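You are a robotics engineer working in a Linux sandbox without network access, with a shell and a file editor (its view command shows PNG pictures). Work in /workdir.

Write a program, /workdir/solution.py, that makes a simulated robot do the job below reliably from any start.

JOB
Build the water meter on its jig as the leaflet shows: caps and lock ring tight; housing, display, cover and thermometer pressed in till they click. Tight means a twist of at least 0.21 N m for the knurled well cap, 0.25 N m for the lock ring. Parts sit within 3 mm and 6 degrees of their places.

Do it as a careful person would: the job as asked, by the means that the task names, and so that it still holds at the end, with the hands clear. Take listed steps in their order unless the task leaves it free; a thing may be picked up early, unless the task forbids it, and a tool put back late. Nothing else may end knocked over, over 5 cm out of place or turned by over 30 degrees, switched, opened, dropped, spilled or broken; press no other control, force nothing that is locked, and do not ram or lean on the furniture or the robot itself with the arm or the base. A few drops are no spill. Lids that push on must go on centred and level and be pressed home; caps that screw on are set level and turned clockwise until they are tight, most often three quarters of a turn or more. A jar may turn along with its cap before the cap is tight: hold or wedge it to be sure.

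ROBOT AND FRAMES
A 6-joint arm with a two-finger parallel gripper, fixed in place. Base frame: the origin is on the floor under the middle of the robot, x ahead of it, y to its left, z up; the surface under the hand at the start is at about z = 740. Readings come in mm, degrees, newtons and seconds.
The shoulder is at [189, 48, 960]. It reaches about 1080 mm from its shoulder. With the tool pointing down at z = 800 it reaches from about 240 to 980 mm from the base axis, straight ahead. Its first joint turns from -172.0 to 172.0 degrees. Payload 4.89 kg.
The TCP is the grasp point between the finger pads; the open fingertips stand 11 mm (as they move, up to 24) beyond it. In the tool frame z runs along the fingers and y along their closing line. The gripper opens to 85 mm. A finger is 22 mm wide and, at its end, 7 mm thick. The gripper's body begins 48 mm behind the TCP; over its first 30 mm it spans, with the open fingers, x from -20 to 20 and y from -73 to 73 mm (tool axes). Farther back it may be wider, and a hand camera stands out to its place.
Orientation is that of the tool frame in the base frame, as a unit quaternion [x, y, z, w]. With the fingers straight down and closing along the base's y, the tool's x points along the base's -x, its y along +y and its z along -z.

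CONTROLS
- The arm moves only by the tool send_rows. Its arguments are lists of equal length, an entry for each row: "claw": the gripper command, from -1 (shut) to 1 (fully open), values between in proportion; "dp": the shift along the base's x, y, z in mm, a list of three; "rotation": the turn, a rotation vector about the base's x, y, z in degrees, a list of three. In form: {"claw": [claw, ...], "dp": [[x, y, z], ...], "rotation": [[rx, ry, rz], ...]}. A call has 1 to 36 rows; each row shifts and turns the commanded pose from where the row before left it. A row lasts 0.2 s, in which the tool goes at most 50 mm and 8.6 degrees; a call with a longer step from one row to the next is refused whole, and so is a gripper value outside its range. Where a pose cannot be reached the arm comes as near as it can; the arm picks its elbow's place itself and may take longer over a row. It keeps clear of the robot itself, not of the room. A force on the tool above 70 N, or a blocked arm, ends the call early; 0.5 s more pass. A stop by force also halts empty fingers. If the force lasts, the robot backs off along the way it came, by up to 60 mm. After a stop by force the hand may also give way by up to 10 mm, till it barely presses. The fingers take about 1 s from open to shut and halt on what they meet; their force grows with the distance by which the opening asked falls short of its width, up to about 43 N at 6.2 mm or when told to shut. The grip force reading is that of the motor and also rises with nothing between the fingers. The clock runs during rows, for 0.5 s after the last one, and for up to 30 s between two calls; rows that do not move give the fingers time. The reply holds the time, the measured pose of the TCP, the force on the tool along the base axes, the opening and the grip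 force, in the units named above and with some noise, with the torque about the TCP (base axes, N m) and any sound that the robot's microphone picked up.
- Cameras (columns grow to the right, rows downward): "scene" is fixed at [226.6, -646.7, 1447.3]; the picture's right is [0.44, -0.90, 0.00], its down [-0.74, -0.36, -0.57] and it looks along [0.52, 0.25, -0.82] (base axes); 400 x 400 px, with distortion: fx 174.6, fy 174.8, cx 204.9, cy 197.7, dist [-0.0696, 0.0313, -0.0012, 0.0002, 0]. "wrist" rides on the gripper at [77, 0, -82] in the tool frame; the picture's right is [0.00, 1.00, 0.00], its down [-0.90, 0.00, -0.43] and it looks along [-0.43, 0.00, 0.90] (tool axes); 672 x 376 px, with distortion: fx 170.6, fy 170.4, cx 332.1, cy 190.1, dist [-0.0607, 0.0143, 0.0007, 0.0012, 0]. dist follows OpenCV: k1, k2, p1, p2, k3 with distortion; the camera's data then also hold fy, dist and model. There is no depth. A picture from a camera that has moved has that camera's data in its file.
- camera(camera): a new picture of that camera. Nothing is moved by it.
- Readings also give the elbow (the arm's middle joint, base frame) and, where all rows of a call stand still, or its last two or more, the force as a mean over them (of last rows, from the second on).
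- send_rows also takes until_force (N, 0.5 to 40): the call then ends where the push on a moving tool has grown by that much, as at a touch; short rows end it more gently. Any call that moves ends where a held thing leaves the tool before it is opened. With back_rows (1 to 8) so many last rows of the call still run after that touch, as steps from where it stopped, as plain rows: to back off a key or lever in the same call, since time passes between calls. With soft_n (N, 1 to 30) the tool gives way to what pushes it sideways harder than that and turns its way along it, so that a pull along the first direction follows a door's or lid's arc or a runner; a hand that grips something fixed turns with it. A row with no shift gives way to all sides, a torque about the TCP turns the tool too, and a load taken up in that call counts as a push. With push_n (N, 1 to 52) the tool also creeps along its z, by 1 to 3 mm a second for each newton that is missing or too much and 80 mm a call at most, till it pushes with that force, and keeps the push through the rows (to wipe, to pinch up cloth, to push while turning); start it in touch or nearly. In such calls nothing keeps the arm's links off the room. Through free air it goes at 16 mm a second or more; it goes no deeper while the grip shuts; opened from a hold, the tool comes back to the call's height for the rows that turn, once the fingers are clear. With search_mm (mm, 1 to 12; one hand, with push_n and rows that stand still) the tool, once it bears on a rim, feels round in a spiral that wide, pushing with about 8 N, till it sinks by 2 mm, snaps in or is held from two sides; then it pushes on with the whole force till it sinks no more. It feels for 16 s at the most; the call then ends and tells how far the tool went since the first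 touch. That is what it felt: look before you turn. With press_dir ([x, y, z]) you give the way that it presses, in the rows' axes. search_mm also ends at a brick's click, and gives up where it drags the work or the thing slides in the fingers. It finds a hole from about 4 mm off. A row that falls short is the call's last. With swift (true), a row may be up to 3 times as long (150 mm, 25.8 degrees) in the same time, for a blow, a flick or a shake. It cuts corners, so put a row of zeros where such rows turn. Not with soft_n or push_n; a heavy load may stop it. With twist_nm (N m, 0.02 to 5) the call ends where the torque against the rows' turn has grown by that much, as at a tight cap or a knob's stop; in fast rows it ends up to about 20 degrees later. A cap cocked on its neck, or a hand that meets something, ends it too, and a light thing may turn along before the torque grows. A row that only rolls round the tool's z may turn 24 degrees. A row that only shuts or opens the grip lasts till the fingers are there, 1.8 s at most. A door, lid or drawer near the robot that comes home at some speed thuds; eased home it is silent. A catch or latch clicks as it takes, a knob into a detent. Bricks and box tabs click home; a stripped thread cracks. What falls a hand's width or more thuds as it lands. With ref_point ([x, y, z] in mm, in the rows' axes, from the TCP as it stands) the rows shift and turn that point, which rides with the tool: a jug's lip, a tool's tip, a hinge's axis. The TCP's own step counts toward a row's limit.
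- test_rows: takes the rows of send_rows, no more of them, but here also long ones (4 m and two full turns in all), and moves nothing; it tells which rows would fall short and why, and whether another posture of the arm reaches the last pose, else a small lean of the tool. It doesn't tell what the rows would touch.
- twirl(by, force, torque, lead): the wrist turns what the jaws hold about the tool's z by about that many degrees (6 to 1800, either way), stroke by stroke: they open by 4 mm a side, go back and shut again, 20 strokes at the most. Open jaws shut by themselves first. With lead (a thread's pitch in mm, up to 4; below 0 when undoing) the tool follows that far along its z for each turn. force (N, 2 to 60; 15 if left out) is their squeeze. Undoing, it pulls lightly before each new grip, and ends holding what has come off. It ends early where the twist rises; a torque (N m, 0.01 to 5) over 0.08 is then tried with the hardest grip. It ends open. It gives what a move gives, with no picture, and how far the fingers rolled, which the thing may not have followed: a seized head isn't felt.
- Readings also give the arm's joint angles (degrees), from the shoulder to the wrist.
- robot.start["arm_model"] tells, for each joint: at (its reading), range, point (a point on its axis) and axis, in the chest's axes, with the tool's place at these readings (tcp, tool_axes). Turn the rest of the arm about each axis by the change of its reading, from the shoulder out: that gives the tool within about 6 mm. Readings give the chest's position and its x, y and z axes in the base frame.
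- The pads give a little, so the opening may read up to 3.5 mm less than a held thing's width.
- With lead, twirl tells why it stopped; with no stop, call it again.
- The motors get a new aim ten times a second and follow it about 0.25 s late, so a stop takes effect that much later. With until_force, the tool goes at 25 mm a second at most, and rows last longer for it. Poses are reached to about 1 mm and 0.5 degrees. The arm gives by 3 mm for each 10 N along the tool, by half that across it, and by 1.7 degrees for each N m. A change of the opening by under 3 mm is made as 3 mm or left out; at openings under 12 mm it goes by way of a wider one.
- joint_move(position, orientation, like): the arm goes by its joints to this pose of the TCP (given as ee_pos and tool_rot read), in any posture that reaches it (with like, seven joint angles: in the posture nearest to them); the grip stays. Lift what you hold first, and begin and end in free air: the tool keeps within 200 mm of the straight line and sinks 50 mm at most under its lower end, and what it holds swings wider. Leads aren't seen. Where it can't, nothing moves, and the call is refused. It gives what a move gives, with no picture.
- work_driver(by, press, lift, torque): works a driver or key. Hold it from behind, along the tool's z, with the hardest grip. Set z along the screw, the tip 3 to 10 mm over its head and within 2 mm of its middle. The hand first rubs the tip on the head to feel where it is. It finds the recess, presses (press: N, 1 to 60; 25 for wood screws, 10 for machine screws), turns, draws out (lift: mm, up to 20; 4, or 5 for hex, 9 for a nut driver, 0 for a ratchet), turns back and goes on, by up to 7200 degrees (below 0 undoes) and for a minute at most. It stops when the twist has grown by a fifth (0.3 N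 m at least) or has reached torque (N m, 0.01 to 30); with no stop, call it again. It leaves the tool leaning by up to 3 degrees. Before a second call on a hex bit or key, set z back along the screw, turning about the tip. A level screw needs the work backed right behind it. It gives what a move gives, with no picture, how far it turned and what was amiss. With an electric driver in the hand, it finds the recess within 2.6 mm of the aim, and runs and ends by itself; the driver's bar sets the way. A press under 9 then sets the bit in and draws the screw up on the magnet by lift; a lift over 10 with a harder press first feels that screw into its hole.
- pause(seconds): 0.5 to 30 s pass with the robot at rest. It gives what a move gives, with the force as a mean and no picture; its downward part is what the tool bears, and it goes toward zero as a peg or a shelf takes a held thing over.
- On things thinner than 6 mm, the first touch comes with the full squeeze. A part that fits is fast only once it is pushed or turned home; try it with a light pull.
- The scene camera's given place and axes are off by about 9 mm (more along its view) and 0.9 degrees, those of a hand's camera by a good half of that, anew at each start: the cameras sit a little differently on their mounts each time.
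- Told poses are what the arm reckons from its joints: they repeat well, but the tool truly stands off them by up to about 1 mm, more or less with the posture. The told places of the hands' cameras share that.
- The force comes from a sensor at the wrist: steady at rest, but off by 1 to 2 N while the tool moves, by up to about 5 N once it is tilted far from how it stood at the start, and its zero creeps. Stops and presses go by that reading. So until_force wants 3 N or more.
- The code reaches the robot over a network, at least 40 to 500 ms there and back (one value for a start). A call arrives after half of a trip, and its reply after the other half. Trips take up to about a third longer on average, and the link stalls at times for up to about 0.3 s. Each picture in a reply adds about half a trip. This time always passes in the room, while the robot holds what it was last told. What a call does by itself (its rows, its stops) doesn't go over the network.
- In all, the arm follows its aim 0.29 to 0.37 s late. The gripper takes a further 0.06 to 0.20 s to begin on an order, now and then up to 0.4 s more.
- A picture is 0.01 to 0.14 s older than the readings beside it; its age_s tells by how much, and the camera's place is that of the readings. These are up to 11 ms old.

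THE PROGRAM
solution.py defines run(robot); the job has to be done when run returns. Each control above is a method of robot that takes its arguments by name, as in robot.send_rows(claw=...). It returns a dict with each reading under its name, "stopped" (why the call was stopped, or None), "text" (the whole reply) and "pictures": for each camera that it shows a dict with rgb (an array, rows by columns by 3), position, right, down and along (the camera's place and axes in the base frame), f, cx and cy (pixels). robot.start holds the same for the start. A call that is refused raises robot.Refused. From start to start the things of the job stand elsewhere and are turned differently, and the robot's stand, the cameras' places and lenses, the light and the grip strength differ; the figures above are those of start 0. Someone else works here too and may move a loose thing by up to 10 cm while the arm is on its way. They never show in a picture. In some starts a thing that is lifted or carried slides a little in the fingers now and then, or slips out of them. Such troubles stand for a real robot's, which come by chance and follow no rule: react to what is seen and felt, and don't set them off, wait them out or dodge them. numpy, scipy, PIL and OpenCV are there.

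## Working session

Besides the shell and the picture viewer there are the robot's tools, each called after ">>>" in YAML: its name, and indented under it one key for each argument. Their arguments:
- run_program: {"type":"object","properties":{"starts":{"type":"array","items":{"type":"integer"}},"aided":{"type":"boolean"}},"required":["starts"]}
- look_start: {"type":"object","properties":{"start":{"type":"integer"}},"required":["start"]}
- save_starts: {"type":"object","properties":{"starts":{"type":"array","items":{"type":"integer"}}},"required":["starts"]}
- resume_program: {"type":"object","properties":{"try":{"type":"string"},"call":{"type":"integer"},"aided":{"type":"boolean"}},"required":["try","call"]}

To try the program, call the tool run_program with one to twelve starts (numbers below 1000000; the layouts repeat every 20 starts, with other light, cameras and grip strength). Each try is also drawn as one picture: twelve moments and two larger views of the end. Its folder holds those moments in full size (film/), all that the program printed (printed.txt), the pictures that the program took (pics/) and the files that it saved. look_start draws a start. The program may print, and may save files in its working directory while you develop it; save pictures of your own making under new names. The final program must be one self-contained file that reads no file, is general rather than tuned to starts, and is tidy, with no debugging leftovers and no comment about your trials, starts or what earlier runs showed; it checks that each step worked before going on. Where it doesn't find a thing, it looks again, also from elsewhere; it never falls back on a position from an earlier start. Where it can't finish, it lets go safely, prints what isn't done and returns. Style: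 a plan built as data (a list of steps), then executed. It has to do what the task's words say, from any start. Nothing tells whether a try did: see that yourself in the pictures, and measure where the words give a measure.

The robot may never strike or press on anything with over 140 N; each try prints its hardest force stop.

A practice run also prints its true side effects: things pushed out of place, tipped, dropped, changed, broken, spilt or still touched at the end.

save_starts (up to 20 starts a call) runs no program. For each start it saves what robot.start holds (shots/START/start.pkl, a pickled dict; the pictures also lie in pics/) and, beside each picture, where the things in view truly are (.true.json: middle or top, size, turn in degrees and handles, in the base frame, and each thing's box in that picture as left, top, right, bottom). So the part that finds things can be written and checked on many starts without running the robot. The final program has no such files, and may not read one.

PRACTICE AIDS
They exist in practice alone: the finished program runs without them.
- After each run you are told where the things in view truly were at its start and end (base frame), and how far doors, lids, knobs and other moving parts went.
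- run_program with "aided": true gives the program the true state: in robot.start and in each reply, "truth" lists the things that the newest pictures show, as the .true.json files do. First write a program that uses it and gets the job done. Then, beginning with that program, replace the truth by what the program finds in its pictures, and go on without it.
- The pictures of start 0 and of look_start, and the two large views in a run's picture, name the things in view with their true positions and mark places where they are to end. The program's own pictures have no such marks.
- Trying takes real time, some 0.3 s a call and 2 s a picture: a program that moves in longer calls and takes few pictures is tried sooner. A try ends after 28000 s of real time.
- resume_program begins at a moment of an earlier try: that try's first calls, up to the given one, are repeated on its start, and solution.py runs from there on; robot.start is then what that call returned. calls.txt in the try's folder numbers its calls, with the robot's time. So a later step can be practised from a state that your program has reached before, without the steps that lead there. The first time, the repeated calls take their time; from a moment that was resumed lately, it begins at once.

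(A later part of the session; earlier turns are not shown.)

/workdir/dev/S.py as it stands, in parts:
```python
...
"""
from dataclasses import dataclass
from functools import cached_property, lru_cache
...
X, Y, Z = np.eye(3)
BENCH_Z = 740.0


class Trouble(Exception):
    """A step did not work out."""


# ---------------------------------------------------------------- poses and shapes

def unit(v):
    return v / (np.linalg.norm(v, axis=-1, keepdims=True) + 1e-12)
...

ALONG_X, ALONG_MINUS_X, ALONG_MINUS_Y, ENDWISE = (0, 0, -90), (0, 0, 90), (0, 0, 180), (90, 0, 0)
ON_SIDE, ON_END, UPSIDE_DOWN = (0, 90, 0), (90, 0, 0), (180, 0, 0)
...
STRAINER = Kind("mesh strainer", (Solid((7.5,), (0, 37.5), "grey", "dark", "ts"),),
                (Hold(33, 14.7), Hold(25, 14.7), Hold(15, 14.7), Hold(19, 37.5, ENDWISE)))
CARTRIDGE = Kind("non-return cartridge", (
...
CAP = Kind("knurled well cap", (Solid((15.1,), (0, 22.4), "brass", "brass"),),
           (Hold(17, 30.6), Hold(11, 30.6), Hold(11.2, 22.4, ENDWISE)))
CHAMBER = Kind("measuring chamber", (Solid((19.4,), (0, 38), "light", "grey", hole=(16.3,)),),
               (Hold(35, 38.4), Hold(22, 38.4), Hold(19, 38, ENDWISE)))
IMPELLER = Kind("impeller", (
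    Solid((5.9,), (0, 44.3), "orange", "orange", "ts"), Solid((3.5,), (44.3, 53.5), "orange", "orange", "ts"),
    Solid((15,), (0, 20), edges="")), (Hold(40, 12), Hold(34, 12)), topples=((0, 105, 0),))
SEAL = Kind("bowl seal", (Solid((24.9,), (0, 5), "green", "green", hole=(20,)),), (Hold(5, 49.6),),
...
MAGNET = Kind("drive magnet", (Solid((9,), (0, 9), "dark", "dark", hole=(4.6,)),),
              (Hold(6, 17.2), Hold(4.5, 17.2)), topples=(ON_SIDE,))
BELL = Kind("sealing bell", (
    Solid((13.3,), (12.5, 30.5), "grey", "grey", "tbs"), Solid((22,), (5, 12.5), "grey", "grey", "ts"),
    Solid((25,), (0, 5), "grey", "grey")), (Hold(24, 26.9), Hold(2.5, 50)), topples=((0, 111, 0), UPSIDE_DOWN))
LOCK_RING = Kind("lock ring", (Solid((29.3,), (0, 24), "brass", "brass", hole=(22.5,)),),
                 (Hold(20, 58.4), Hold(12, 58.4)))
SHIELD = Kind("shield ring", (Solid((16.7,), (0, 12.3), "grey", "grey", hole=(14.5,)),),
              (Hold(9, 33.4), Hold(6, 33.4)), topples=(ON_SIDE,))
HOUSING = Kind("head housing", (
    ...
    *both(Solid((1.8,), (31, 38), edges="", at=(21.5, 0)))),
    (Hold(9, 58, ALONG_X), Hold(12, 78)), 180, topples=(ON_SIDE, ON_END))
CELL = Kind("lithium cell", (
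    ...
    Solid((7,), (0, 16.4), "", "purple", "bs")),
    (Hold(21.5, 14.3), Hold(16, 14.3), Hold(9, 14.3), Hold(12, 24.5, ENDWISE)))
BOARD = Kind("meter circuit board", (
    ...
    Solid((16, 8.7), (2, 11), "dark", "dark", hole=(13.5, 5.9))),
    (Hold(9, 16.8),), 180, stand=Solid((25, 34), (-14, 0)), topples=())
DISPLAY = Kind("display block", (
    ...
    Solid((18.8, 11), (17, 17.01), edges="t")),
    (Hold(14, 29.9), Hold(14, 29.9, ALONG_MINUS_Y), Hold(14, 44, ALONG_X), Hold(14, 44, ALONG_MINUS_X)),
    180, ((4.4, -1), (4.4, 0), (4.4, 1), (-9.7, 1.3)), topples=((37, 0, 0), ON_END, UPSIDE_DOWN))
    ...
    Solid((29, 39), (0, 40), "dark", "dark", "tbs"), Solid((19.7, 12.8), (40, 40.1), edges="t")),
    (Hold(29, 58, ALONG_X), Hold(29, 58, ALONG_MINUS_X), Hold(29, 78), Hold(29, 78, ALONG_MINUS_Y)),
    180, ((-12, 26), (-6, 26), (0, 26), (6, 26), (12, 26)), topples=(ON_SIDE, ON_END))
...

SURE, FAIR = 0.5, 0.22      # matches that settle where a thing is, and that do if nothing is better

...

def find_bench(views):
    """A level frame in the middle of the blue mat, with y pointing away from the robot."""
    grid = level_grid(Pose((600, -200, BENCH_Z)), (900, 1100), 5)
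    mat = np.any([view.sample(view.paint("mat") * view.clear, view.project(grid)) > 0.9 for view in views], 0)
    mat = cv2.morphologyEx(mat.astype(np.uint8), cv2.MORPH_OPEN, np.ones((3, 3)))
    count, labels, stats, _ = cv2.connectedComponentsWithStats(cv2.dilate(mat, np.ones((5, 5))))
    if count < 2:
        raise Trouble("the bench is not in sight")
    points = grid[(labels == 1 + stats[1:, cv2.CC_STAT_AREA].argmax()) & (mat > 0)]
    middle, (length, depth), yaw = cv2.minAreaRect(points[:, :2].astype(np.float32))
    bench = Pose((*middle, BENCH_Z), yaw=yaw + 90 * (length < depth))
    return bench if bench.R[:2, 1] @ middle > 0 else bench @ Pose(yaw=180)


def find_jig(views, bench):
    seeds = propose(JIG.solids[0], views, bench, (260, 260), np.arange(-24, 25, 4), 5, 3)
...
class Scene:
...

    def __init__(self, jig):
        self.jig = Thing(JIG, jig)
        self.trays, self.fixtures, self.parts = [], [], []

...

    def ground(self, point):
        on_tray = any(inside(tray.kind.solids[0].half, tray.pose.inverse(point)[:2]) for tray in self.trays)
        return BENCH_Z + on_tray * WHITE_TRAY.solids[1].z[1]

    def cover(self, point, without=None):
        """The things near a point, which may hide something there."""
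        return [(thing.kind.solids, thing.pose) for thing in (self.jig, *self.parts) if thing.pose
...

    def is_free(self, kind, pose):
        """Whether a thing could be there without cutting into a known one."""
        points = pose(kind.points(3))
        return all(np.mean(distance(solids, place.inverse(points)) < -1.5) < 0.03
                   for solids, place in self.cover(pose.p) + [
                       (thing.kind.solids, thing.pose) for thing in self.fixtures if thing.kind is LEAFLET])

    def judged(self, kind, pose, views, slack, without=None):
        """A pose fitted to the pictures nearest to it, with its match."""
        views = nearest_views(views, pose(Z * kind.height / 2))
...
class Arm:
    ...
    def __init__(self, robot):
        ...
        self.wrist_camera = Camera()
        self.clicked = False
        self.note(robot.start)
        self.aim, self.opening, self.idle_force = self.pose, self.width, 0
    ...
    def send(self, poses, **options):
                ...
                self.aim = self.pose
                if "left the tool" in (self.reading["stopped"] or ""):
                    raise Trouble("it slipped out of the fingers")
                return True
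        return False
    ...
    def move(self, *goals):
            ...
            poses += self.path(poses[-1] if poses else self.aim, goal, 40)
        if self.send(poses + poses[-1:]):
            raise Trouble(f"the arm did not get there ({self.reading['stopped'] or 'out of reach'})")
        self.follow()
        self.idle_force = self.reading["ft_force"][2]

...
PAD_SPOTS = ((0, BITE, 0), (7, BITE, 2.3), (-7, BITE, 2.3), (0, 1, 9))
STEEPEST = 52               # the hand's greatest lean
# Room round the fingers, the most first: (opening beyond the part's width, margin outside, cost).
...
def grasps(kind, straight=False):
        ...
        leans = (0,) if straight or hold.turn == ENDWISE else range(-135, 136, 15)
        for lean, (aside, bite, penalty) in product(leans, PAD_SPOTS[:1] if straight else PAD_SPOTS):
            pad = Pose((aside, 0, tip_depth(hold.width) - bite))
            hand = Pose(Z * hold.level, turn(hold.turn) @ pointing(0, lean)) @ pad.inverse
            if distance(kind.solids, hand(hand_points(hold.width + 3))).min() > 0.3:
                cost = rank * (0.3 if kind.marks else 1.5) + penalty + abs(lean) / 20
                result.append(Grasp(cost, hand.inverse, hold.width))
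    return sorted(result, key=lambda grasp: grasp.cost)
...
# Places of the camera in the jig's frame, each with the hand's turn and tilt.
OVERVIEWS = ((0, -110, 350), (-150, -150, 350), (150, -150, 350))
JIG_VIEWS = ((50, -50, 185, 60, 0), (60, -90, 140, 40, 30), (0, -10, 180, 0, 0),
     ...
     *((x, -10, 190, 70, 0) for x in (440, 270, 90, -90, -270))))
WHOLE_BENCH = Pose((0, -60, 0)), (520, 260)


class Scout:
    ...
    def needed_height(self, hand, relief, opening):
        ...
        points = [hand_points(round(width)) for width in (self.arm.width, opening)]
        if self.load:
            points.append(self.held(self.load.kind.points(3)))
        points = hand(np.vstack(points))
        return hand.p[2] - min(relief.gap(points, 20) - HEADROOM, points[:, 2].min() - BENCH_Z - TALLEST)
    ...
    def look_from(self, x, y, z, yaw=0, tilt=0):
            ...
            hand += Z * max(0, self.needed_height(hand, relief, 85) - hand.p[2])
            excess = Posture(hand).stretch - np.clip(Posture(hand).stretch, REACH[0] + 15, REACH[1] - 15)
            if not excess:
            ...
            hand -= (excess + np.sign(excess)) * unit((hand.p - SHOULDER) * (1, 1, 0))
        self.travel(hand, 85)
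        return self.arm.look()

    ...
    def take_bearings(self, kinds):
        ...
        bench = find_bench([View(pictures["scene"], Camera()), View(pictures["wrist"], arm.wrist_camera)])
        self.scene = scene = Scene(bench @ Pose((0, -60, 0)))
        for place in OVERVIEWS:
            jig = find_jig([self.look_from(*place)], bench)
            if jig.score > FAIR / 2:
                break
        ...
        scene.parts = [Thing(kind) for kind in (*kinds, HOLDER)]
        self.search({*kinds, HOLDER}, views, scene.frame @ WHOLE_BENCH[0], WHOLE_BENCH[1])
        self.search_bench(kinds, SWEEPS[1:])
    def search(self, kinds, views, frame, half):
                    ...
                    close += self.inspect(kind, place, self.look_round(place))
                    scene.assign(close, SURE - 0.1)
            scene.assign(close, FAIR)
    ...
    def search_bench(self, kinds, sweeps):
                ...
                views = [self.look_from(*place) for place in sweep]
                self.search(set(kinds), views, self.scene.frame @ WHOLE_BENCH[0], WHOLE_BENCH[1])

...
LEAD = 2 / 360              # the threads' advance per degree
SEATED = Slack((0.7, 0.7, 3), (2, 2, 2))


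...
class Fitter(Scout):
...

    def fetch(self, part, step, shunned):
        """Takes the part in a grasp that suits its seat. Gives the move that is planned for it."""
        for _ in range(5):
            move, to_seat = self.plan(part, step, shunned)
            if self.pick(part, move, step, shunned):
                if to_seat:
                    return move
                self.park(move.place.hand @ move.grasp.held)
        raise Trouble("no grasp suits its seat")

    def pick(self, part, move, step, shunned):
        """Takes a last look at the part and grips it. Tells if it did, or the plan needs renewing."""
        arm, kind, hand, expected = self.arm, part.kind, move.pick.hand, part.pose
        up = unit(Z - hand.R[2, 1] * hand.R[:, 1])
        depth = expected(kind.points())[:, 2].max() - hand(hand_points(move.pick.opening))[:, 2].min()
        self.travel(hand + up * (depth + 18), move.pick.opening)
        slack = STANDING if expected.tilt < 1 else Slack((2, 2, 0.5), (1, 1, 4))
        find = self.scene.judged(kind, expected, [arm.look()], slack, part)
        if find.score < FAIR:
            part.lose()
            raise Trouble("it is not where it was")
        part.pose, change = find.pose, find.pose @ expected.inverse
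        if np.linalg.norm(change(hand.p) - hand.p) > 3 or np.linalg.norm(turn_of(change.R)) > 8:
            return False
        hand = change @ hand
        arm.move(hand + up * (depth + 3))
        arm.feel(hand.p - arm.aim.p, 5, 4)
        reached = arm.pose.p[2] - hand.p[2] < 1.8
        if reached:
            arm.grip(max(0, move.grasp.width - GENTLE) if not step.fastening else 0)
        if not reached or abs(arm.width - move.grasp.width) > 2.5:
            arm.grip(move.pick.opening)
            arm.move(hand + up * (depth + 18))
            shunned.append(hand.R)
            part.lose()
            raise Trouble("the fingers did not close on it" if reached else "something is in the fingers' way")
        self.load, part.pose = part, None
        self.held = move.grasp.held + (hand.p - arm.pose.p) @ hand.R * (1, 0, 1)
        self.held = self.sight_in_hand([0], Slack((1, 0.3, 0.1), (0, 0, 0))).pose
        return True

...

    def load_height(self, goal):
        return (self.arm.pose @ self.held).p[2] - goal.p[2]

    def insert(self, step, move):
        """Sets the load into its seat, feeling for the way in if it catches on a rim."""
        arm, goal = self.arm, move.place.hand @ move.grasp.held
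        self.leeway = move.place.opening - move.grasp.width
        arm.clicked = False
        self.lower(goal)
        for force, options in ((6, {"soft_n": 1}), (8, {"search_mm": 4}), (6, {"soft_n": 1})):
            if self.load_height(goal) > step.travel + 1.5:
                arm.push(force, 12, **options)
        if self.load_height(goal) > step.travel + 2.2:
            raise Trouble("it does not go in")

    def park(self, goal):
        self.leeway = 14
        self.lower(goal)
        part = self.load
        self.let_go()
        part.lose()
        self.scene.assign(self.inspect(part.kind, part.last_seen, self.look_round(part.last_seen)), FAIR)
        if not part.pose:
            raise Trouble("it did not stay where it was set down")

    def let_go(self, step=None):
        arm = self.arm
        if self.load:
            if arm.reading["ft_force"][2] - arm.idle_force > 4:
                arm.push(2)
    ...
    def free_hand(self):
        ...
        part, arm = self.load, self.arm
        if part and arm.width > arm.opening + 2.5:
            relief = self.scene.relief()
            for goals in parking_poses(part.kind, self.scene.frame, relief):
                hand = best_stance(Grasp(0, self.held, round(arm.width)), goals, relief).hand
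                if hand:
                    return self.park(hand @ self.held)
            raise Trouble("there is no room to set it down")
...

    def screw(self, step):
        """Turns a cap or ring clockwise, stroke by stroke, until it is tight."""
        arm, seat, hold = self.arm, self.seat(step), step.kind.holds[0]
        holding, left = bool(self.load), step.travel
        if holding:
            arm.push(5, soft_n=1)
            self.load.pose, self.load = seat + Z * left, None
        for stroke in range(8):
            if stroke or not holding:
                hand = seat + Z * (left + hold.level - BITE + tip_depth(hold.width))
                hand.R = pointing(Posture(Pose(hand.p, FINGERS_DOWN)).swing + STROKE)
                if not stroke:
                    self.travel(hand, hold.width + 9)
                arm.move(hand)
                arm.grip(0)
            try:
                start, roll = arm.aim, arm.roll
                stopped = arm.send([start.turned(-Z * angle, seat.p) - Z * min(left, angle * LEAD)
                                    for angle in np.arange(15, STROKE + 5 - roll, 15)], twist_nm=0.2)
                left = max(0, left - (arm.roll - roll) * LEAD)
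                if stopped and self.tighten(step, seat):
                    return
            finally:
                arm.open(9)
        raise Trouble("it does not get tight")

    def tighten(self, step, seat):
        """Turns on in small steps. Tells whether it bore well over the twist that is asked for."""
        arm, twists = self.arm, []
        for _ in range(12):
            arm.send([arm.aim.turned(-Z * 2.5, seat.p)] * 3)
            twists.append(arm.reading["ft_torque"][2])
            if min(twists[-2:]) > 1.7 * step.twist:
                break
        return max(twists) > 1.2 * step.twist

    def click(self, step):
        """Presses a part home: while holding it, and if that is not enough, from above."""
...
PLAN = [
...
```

View /workdir/dev/a.png

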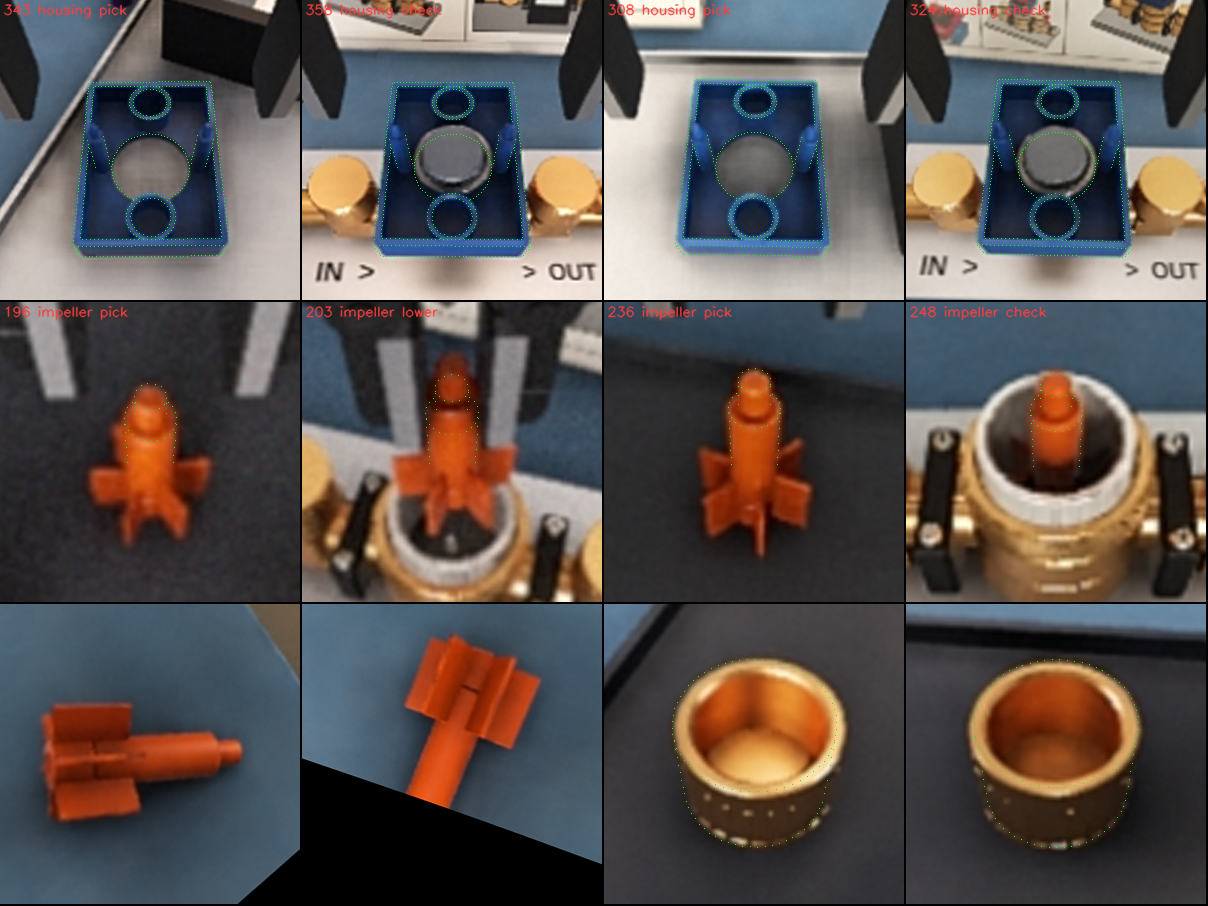

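```bash
cd /workdir/dev
cat > ed.py <<'E'
def sub(f,a,b,n=1):
    import glob
    f=glob.glob('/workdir/dev/src/'+f+'*')[0]; s=open(f).read(); assert s.count(a)>=1,(f,a); assert n!=1 or s.count(a)==1,('many',f,a); open(f,'w').write(s.replace(a,b))
def between(f,a,b,new):
    """replace from the start of a up to (not including) b"""
    import glob
    f=glob.glob('/workdir/dev/src/'+f+'*')[0]; s=open(f).read(); i=s.index(a); j=s.index(b,i+1) if b else len(s); open(f,'w').write(s[:i]+new+s[j:])
E
python - <<'E'
from ed import *
sub('a_','''    """A step did not work out."""
''','''    """A step did not work out."""


class OutOfReach(Trouble):
    """The arm cannot take a pose."""
''')
# bench and jig
between('d_','def find_bench','def find_jig','''def find_bench(views):
    """A level frame in the middle of the blue mat, with y pointing away from the robot."""
    grid = level_grid(Pose((600, -200, BENCH_Z)), (1000, 1100), 10)
    mat = np.max([view.sample(view.paint("mat") * view.clear, view.project(grid)) for view in views], 0)
    finds = []
    for yaw in range(0, 180, 3):
        xy = level_grid(Pose(yaw=-yaw), (700, 700), 10)[..., :2]
        border = sum(weight * inside(np.add(BENCH_HALF, more), xy) for more, weight in ((0, 1), (-120, -0.6), (60, -0.3)))
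        scores = cv2.filter2D(mat, -1, np.float32(border), borderType=cv2.BORDER_CONSTANT)
        finds.append(Find(scores.max(), None, Pose(grid.reshape(-1, 3)[scores.argmax()], yaw=yaw)))
    bench = best_of(finds).pose
    return bench if bench.R[:, 1] @ bench.p > 0 else bench @ Pose(yaw=180)


''')
sub('a_','BENCH_Z = 740.0\n','BENCH_Z = 740.0\nBENCH_HALF = (540, 320)\n')
sub('d_','''SURE, FAIR = 0.5, 0.22      # matches that settle where a thing is, and that do if nothing is better''',
'''# Matches that settle where a thing is from afar and from near, and that do if nothing is better.
SURE, GOOD, FAIR = 0.5, 0.4, 0.22''')
sub('g_','SURE - 0.1','GOOD',0)
sub('g_','if jig.score > FAIR / 2:','if jig.score > GOOD:')
sub('g_','OVERVIEWS = ((0, -110, 350), (-150, -150, 350), (150, -150, 350))','OVERVIEWS = ((0, -110, 350), (0, -30, 260), (-150, -150, 350), (150, -150, 350), (0, 60, 400))')
between('d_','    def is_free','    def judged','''    def is_free(self, kind, pose):
        """Whether a thing could be there without cutting into a known one."""
        points, normals, _ = skin(kind.solids, 3)
        points = pose(points - 2 * normals)
        return all(np.mean(distance(solids, place.inverse(points)) < -0.5) < 0.03
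                   for solids, place in self.cover(pose.p) + [
                       (thing.kind.solids, thing.pose) for thing in self.fixtures if thing.kind is LEAFLET])

''')
between('d_','    def ground','    def cover','''    def ground(self, point):
        """The height of the tray, the jig's plate or the bench under a point."""
        floors = [(tray.kind.solids[1], tray.pose) for tray in self.trays] + [(JIG.solids[0], self.jig.pose)]
        return BENCH_Z + sum(floor.z[1] for floor, pose in floors if inside(floor.half, pose.inverse(point)[:2]))

''')
# holds
sub('b_','(Hold(33, 14.7), Hold(25','(Hold(32, 14.7), Hold(25')
sub('b_','(Hold(17, 30.6), Hold(11, 30.6), Hold(11.2, 22.4, ENDWISE))','(Hold(12, 30.6), Hold(17, 30.6), Hold(11.2, 22.4, ENDWISE))')
sub('b_','Hold(35, 38.4)','Hold(34.5, 38.4)')
sub('b_','Hold(40, 12)','Hold(39, 12)')
sub('b_','(Hold(6, 17.2), Hold(4.5, 17.2))','(Hold(5.5, 17.2), Hold(4.5, 17.2))')
sub('b_','(Hold(24, 26.9), Hold(2.5, 50))','(Hold(19, 26.9), Hold(25, 26.9), Hold(2.5, 50))')
sub('b_','(Hold(20, 58.4), Hold(12, 58.4))','(Hold(14, 58.4), Hold(20, 58.4))')
sub('b_','(Hold(9, 33.4), Hold(6, 33.4))','(Hold(6, 33.4), Hold(10, 33.4))')
sub('b_','(Hold(9, 58, ALONG_X), Hold(12, 78))','(Hold(6, 58, ALONG_X), Hold(12, 58, ALONG_X), Hold(12, 78))')
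sub('b_','(Hold(21.5, 14.3), Hold(16, 14.3), Hold(9, 14.3)','(Hold(18.5, 14.3), Hold(21.5, 14.3), Hold(15, 14.3), Hold(9, 14.3)')
sub('b_','Hold(9, 16.8)','Hold(8.5, 16.8)')
sub('b_','''(Hold(14, 29.9), Hold(14, 29.9, ALONG_MINUS_Y), Hold(14, 44, ALONG_X), Hold(14, 44, ALONG_MINUS_X)),''','''(Hold(10, 29.9), Hold(14, 29.9), Hold(13, 44, ALONG_X)),''')
sub('b_','''(Hold(29, 58, ALONG_X), Hold(29, 58, ALONG_MINUS_X), Hold(29, 78), Hold(29, 78, ALONG_MINUS_Y)),''','''(Hold(18, 58, ALONG_X), Hold(29, 58, ALONG_X), Hold(24, 78)),''')
sub('b_','ALONG_X, ALONG_MINUS_X, ALONG_MINUS_Y, ENDWISE = (0, 0, -90), (0, 0, 90), (0, 0, 180), (90, 0, 0)','ALONG_X, ENDWISE = (0, 0, -90), (90, 0, 0)')
sub('f_','''        for lean, (aside, bite, penalty) in product(leans, PAD_SPOTS[:1] if straight else PAD_SPOTS):''','''        spots, yaws = PAD_SPOTS[:1] if straight else PAD_SPOTS, (0, 180) if kind.marks else (0,)
        for lean, (aside, bite, penalty), yaw in product(leans, spots, yaws):''')
sub('f_','turn(hold.turn) @ pointing(0, lean)) @ pad.inverse','turn(hold.turn) @ pointing(yaw, lean)) @ pad.inverse')
sub('f_','''                cost = rank * (0.3 if kind.marks else 1.5) + penalty + abs(lean) / 20
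                result.append(Grasp(cost, hand.inverse, hold.width))''','''                result.append(Grasp(2 * rank + penalty + abs(lean) / 20, hand.inverse, hold.width))''')
sub('f_','STEEPEST = 52 ','STEEPEST = 66 ')
# arm
sub('e_','''                if "left the tool" in (self.reading["stopped"] or ""):
                    raise''','''                if "left the tool" in (self.reading["stopped"] or ""):
                    self.holding = False
                    raise''')
sub('e_','        self.clicked = False\n','        self.clicked = self.holding = False\n')
sub('e_','''        if self.send(poses + poses[-1:]):
            raise Trouble(f"the arm did not get there ({self.reading['stopped'] or 'out of reach'})")''','''        if self.send(poses + poses[-1:]):
            if "out of reach" in self.reading["text"]:
                raise OutOfReach("it is out of the arm's reach")
            raise Trouble(f"the arm was stopped ({self.reading['stopped']})")''')
sub('g_','''            excess = Posture(hand).stretch - np.clip(Posture(hand).stretch, REACH[0] + 15, REACH[1] - 15)''','''            excess = Posture(hand).stretch - np.clip(Posture(hand).stretch, REACH[0] + 50, REACH[1] - 15)''')
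sub('g_','''        self.travel(hand, 85)
        return''','''        with suppress(OutOfReach):
            self.travel(hand, 85)
        return''')
sub('a_','from dataclasses import','from contextlib import suppress\nfrom dataclasses import')
between('g_','    def fetch','    def load_height','''    def fetch(self, part, step, shunned):
        """Takes the part in a grasp that suits its seat. Gives the move that is planned for it."""
        for _ in range(5):
            move, to_seat = self.plan(part, step, shunned)
            try:
                taken = self.pick(part, move, shunned)
            except OutOfReach:
                shunned.append(move.pick.hand.R)
                raise
            if taken and to_seat:
                return move
            if taken:
                self.park(move.place)
        raise Trouble("no grasp suits its seat")

    def pick(self, part, move, shunned):
        """Takes a last look at the part and grips it. Tells if it did, or the plan needs renewing."""
        arm, kind, hand, expected = self.arm, part.kind, move.pick.hand, part.pose
        up = unit(Z - hand.R[2, 1] * hand.R[:, 1])
        depth = expected(kind.points())[:, 2].max() - hand(hand_points(move.pick.opening))[:, 2].min()
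        self.travel(hand + up * (depth + 18), move.pick.opening)
        slack = STANDING if expected.tilt < 1 else Slack((2, 2, 0.5), (1, 1, 4))
        find = self.scene.judged(kind, expected, [arm.look()], slack, part)
        if find.score < FAIR:
            part.lose()
            raise Trouble("it is not where it was")
        part.pose, change = find.pose, find.pose @ expected.inverse
        if np.linalg.norm(change(hand.p) - hand.p) > 3 or np.linalg.norm(turn_of(change.R)) > 8:
            return False
        hand = change @ hand
        arm.move(hand + up * (depth + 3))
        arm.feel(hand.p - arm.aim.p, 5, 4)
        reached = arm.pose.p[2] - hand.p[2] < 1.8
        if reached:
            arm.grip(max(0, move.grasp.width - GENTLE))
        if not reached or abs(arm.width - move.grasp.width) > 2.5:
            arm.grip(move.pick.opening)
            arm.move(hand + up * (depth + 18))
            shunned.append(hand.R)
            part.lose()
            raise Trouble("the fingers did not close on it" if reached else "something is in the fingers' way")
        self.load, part.pose, arm.holding = part, None, True
        self.held = move.grasp.held + (hand.p - arm.pose.p) @ hand.R * (1, 0, 1)
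        return True

    def lower(self, goal):
        """Brings the load over its goal and feels it down. Tells whether it came to rest."""
        kind = self.load.kind
        below = self.scene.relief().at(level_grid(Pose(goal.p), (kind.radius + 3,) * 2, 2), 1).max()
        lift = max(0, below - goal(kind.points())[:, 2].min()) + 10
        self.travel(goal @ self.held.inverse + Z * lift)
        return self.arm.feel(-Z * (lift + 5), step=3)

    def allow_for_slide(self, slide):
        """Looks whether the load has slid that far down in the fingers, and notes it if so."""
        view, kind = self.arm.look(), self.load.kind
        cover = [(hand_solids(view.width)[:-2], view.hand), *self.scene.cover(view.hand(self.held.p))]
        poses = [view.hand @ self.held - Z * down for down in (0, slide)]
        firm, slid = (match(kind, fit(kind, pose, [view], IN_HAND, (1.5, 1), cover), [view], cover) for pose in poses)
        if slid > max(firm + 0.05, FAIR):
            self.held = view.hand.inverse @ poses[1]

''')
between('g_','    def insert','    def let_go','''    def insert(self, step, move):
        """Sets the load into its seat, feeling for the way in if it catches on a rim."""
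        arm, goal = self.arm, move.place.hand @ move.grasp.held
        self.leeway = move.place.opening - move.grasp.width
        arm.clicked = False
        if not self.lower(goal):
            raise Trouble("nothing was felt where it should rest")
        for force, options in ((6, {"soft_n": 1}), (8, {"search_mm": 4}), (6, {"soft_n": 1}), (0, None)):
            if 1.5 < self.load_height(goal) - step.travel < 15:
                self.allow_for_slide(self.load_height(goal) - step.travel)
            if force and self.load_height(goal) > step.travel + 1.5:
                arm.push(force, 12, **options)
        if self.load_height(goal) > step.travel + 2.2:
            raise Trouble("it does not go in")

    def park(self, stance):
        """Sets the load down on the bench and looks how it has come to lie."""
        part, self.leeway = self.load, 14
        self.lower(stance.hand @ self.held)
        self.let_go()
        part.lose()
        self.scene.assign(self.inspect(part.kind, part.last_seen, self.look_round(part.last_seen)), FAIR)
        if not part.pose:
            raise Trouble("it did not stay where it was set down")

''')
sub('g_','SEATED = Slack((0.7, 0.7, 3), (2, 2, 2))','SEATED = Slack((0.7, 0.7, 3), (2, 2, 2))\nIN_HAND = Slack((0.5, 0.5, 0.3), (0, 0, 0))')
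sub('g_','if part and arm.width > arm.opening + 2.5:','if part and arm.holding and arm.width > arm.opening + 2.5:')
sub('g_','''                hand = best_stance(Grasp(0, self.held, round(arm.width)), goals, relief).hand
                if hand:
                    return self.park(hand @ self.held)''','''                stance = best_stance(Grasp(0, self.held, round(arm.width)), goals, relief)
                if stance.hand:
                    return self.park(stance)''')
between('g_','    def screw','    def click','''    def screw(self, step):
        """Turns a cap or ring clockwise, stroke by stroke, until it is tight."""
        arm, seat, hold = self.arm, self.seat(step), step.kind.holds[0]
        hand = seat + Z * (step.travel + hold.level + 1 - BITE + tip_depth(hold.width))
        hand.R = pointing(Posture(Pose(hand.p, FINGERS_DOWN)).swing + STROKE)
        holding, free = bool(self.load), step.travel / LEAD - 70
        if holding:
            arm.grip(0)
            arm.push(5, soft_n=1)
            self.load.pose, self.load = seat + Z * step.travel, None
        else:
            free = 0
            self.travel(hand, hold.width + 9)
        for stroke in range(8):
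            if stroke or not holding:
                arm.move(hand)
                arm.grip(0)
            try:
                start, roll, room = arm.aim, arm.roll, STROKE + 5 - arm.roll
                fast = np.arange(0, max(1, min(free, room)), 15)
                angles = np.r_[fast[1:], np.arange(fast[-1] + 2, room, 2) if free < room else []]
                stopped = arm.send([start.turned(-Z * angle, seat.p) - Z * angle * LEAD for angle in angles],
                                   twist_nm=1.3 * step.twist)
                free -= arm.roll - roll
                if stopped and self.tighten(step, seat):
                    return
            finally:
                arm.open(9)
        raise Trouble("it does not get tight")

    def tighten(self, step, seat):
        """Turns on in small steps. Tells whether it bore well over the twist that is asked for."""
        arm, twists = self.arm, [0]
        while len(twists) < 16 and np.mean(twists[-2:]) < 2 * step.twist and arm.roll < 170:
            arm.send([arm.aim.turned(-Z * 40 / step.kind.radius, seat.p)] * 3)
            twists.append(arm.reading["ft_torque"][2])
        return np.convolve(twists, (0.5, 0.5)).max() > 1.5 * step.twist

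''')
sub('g_','''        if self.load:
            self.press((14, 22, 28, 34))''','''        if self.load:
            arm.grip(0)
            self.press((14, 22, 28, 34))''')
E
sed -i "s/wrap(S.Fitter,'sight_in_hand',False,True,False)/wrap(S.Fitter,'allow_for_slide')/" tr.py
python - <<'E'
s=open('/workdir/dev/tr.py').read()
s=s.replace("""            if name in('lower',)""","""            if name=='allow_for_slide': log('slide?',round(a[0],1),'held',self.held.p); st['meta'][-1]['fits'].append((self.load.kind.name,self.held.p,self.held.R,False))
            if name in('lower',)""")
s=s.replace("""'F',np.array(r['ft_force'])""","""'F',np.array(r['ft_force'])""")
open('/workdir/dev/tr.py','w').write(s)
E
sh build.sh; cat > t14.py <<'E'
"""offline survey test: scores of true and false finds"""
from rv import *
run=sys.argv[1]
for s in sys.argv[2:]:
    t=Try(run,s); V=[t.view(n) for n,e in t.meta.items() if e['tag'].strip()=='take_bearings'][1:14]
    T={}
    for v in V:
        for x in t.meta[v.n]['truth']: T[x['name'],tuple(np.round(np.array(x['centre'])/4))]=x
    sc=Scene(t.jig); sc.find_furniture(V); out=[]
    for k in {st.kind for st in PLAN}|{HOLDER}:
        tt=[x for x in T.values() if x['name']==k.name]
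        F=list(sc.upright_finds(k,V,sc.frame@WHOLE_BENCH[0],WHOLE_BENCH[1])) if k.stands else []
        if not tt: continue
        if any(x['tilt']>20 for x in tt): F+=list(sc.toppled_finds(k,V,sc.frame@WHOLE_BENCH[0],WHOLE_BENCH[1]))
        near=lambda f,x:np.linalg.norm(f.middle-x['centre'])<4
        good=[max([f.score for f in F if near(f,x)]+[0]) for x in tt]; bad=max([f.score for f in F if not any(np.linalg.norm(f.middle-x['centre'])<15 for x in tt) and sc.is_free(k,f.pose)]+[0])
        if min(good)<SURE or bad>.35: out.append(f"{k.name.split()[-1] if 'ring' not in k.name else k.name[:4]} {min(good):.2f}/{bad:.2f}")
    print(s,*sorted(out),sep=' | ',flush=True)
E
(python t14.py 16 107 108 109 110 113 > o1.txt &  python t14.py 16 100 106 116 117 118 119 > o2.txt; wait); cat o1.txt o2.txt
```

```text
107 | housing 0.37/0.17 | magnet 0.49/0.26 | thermometer 0.41/0.26
108 | cell 0.35/0.07 | housing 0.43/0.17 | thermometer 0.39/0.21
109 | thermometer 0.36/0.24
110 | housing 0.45/0.18 | thermometer 0.46/0.28
113 | cartridge 0.49/0.10 | cell 0.48/0.05
100 | cap 0.43/0.20 | housing 0.45/0.14 | thermometer 0.43/0.25
106 | cell 0.43/0.00 | housing 0.44/0.10 | thermometer 0.40/0.23
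116 | cell 0.46/0.00 | thermometer 0.29/0.19
117 | cell 0.47/0.06
118 | block 0.44/0.35 | cell 0.46/0.07 | housing 0.45/0.16 | impeller 0.49/0.00 | magnet 0.44/0.25 | thermometer 0.40/0.22
119 | cell 0.39/0.04 | housing 0.47/0.15 | thermometer 0.45/0.27
```

```bash
cd /workdir/dev; cat > t15.py <<'E'
from rv import *
t=Try(16,107); V=[t.view(n) for n,e in t.meta.items() if e['tag'].strip()=='take_bearings'][1:14]
sc=Scene(t.jig); sc.find_furniture(V); ims=[]
for k in (MAGNET,HOUSING):
    F=list(sc.upright_finds(k,V,sc.frame@WHOLE_BENCH[0],WHOLE_BENCH[1]))+list(sc.toppled_finds(k,V,sc.frame@WHOLE_BENCH[0],WHOLE_BENCH[1]))
    for f in sorted(F,key=lambda f:-f.score)[:4]:
        print(k.name,round(f.score,2),sc.frame.inverse(f.middle),round(f.pose.tilt),sc.is_free(k,f.pose))
        if k is MAGNET: ims+=[crop(v,f.middle,80,.4,[(k,f.pose)]) for v in nearest_views(V,f.middle,2)]
dl.save('a.png',dl.grid(ims,4))
E
python t15.py
```

```text
drive magnet 0.5 [ 362.48 -271.26    8.75] 89 True
drive magnet 0.49 [215.78 -87.03   8.5 ] 0 True
drive magnet 0.47 [ 362.06 -271.3     8.52] 92 True
drive magnet 0.39 [216.04 -87.39   7.5 ] 6 True
head housing 0.37 [294.38  22.32  23.  ] 0 True
head housing 0.17 [294.36  39.22  23.  ] 0 True
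head housing 0.12 [304.34  30.34  23.  ] 0 True
head housing 0.11 [284.33  30.93  23.  ] 0 True
```

```bash
cd /workdir/dev; python - <<'E'
from ed import *
sub('d_','''    def __init__(self, jig):
        self.jig = Thing(JIG, jig)
''','''    def __init__(self, bench):
        self.bench = bench
        self.jig = Thing(JIG, bench @ Pose((0, -60, 0)))
''')
sub('d_','''        return all(np.mean(distance(''','''        on_bench = inside(np.subtract(BENCH_HALF, 12), self.bench.inverse(pose.p)[:2])
        return on_bench and all(np.mean(distance(''')
sub('d_','''                   for solids, place in self.cover(pose.p) + [
                       (thing''','''                                for solids, place in self.cover(pose.p) + [
                                    (thing''')
sub('g_','Scene(bench @ Pose((0, -60, 0)))','Scene(bench)')
sub('g_','WHOLE_BENCH = Pose((0, -60, 0)), (520, 260)\n','')
sub('g_','views, scene.frame @ WHOLE_BENCH[0], WHOLE_BENCH[1])','views, scene.bench, BENCH_HALF)')
sub('g_','views, self.scene.frame @ WHOLE_BENCH[0], WHOLE_BENCH[1])','views, self.scene.bench, BENCH_HALF)')
s=open('tr.py').read()
s=s.replace("F.scene=S.Scene(S.Pose(*d['jig']))","F.scene=S.Scene(S.Pose(*d['jig'])@S.Pose((0,60,0)))")
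s=s.replace("def runner(plan=None,state=None):","def runner(plan=None,state=None,extra=None):")
s=s.replace("""            if plan or state:""","""            if extra and start in extra:
                F=S.Fitter(spy); st['F']=F; F.take_bearings([s.kind for s in S.PLAN]); extra[start](F,st)
            elif plan or state:""")
open('tr.py','w').write(s)
for f in('t6.py','t14.py','t15.py'):
    s=open(f).read().replace('Scene(old.jig.pose)','Scene(old.jig.pose@Pose((0,60,0)))').replace('Scene(t.jig)','Scene(t.jig@Pose((0,60,0)))').replace('sc.frame@WHOLE_BENCH[0],WHOLE_BENCH[1]','sc.bench,BENCH_HALF'); open(f,'w').write(s)
E
cat > x1.py <<'E'
import S, numpy as np
from S import *
def flipper(*names):
    def go(F,st):
        sc=F.scene
        for name in names:
            kind=getattr(S,name); st['kind']=kind
            part=[p for p in sc.parts if p.kind is kind][0]
            try:
                for topple in ([(0,111,0)] if kind is BELL else [ON_END] if kind in(BOARD,DISPLAY) else [ON_SIDE])+[UPSIDE_DOWN]:
                    for _ in range(3):
                        rel=sc.relief(part); spot=parking_poses(CAP,sc.frame,rel)[0][0]
                        yaws=(-20,0,20,160,180,200) if topple==ON_SIDE or kind is BELL else range(0,360,30) if kind.period else (0,)
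                        goals=[p for y in yaws for p in twins(kind,spot@Pose(yaw=y)@kind.resting(topple))]
                        if kind.period and topple!=UPSIDE_DOWN: goals+=[spot@Pose(yaw=y)@kind.resting(tuple(-np.array(topple))) for y in yaws]
                        move=best_move(grasps(kind),twins(kind,part.pose),goals,rel,[])
                        if not move.grasp: raise Trouble('no move')
                        if F.pick(part,move,[]): break
                    F.leeway=14; F.lower(move.place.hand@F.held); F.let_go()
                    views=F.look_round(part.middle)
                    f=sc.judged(kind,part.pose,views,STANDING,part); part.pose=f.pose
                    for e in st['meta'][-3:]: e['fits'].append((kind.name,f.pose.p,f.pose.R,True)); e['tag']=f'{name} flip'
                    print(name,topple,round(f.score,2),round(f.pose.tilt),[x['tilt'] for x in st['truth'] if x['name']==kind.name])
            except Trouble as e:
                print(name,e); F.free_hand()
    return go
E
sh build.sh; python t6.py 8 17 19 7; cat > ../solution.py <<'E'
import sys
sys.path.insert(0, "/workdir/dev")
import tr, x1
run = tr.runner(extra={201: x1.flipper("STRAINER", "LOCK_RING", "MAGNET"), 203: x1.flipper("CHAMBER", "BELL", "SHIELD"),
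                       211: x1.flipper("HOUSING", "DISPLAY", "CAP"), 212: x1.flipper("COVER", "CELL", "BOARD")})
E
```

```text
7 | 24 | s | block [c3.7 g2.0 lean6/0 yaw-56/-90 +14/14 0.3s] | thermometer [PARK c8.1 g6.0 lean14/15 yaw27/70 +10/14 10.1s] [c11.5 g3.8 lean60/30 yaw70/60 +14/14 1.6s]
8 | 17 | s | cell [PARK c17.0 g4.5 lean47/45 yaw39/0 +7/14 10.1s] [c0.0 g0.0 lean0/0 yaw-1/-1 +14/14 0.2s] | block [c3.6 g2.0 lean7/0 yaw73/-90 +14/14 0.2s] | thermometer [c11.2 g4.5 lean45/45 yaw7/-61 +14/14 1.6s] | cover [c4.0 g2.0 lean0/0 yaw175/0 +14/14 0.2s]
17 | 18 | s | thermometer [PARK c17.2 g13.5 lean15/0 yaw-97/70 +14/14 11.3s] [c11.6 g3.8 lean60/30 yaw70/60 +14/14 1.6s]
19 | 18 | s | cartridge [c6.8 g3.8 lean30/30 yaw30/44 +14/14 2.0s] | cap [PARK c6.4 g3.5 lean30/30 yaw30/15 +14/14 1.5s] [c0.2 g0.0 lean0/0 yaw14/59 +14/14 0.2s] | block [c7.7 g4.0 lean35/0 yaw-71/0 +10/14 0.1s] | thermometer [PARK c8.1 g6.8 lean1/0 yaw11/70 +10/14 7.0s] [c11.3 g3.8 lean60/30 yaw70/59 +14/14 1.6s]
```

```bash
cd /workdir; cat solution.py; ls runs | tail -3; cd dev; python -c "import S, tr, x1; print('ok', len(S.PLAN))"
```

```text
import sys
sys.path.insert(0, "/workdir/dev")
import tr, x1
run = tr.runner(extra={201: x1.flipper("STRAINER", "LOCK_RING", "MAGNET"), 203: x1.flipper("CHAMBER", "BELL", "SHIELD"),
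                       211: x1.flipper("HOUSING", "DISPLAY", "CAP"), 212: x1.flipper("COVER", "CELL", "BOARD")})
016_start117
016_start118
016_start119
ok 18
```

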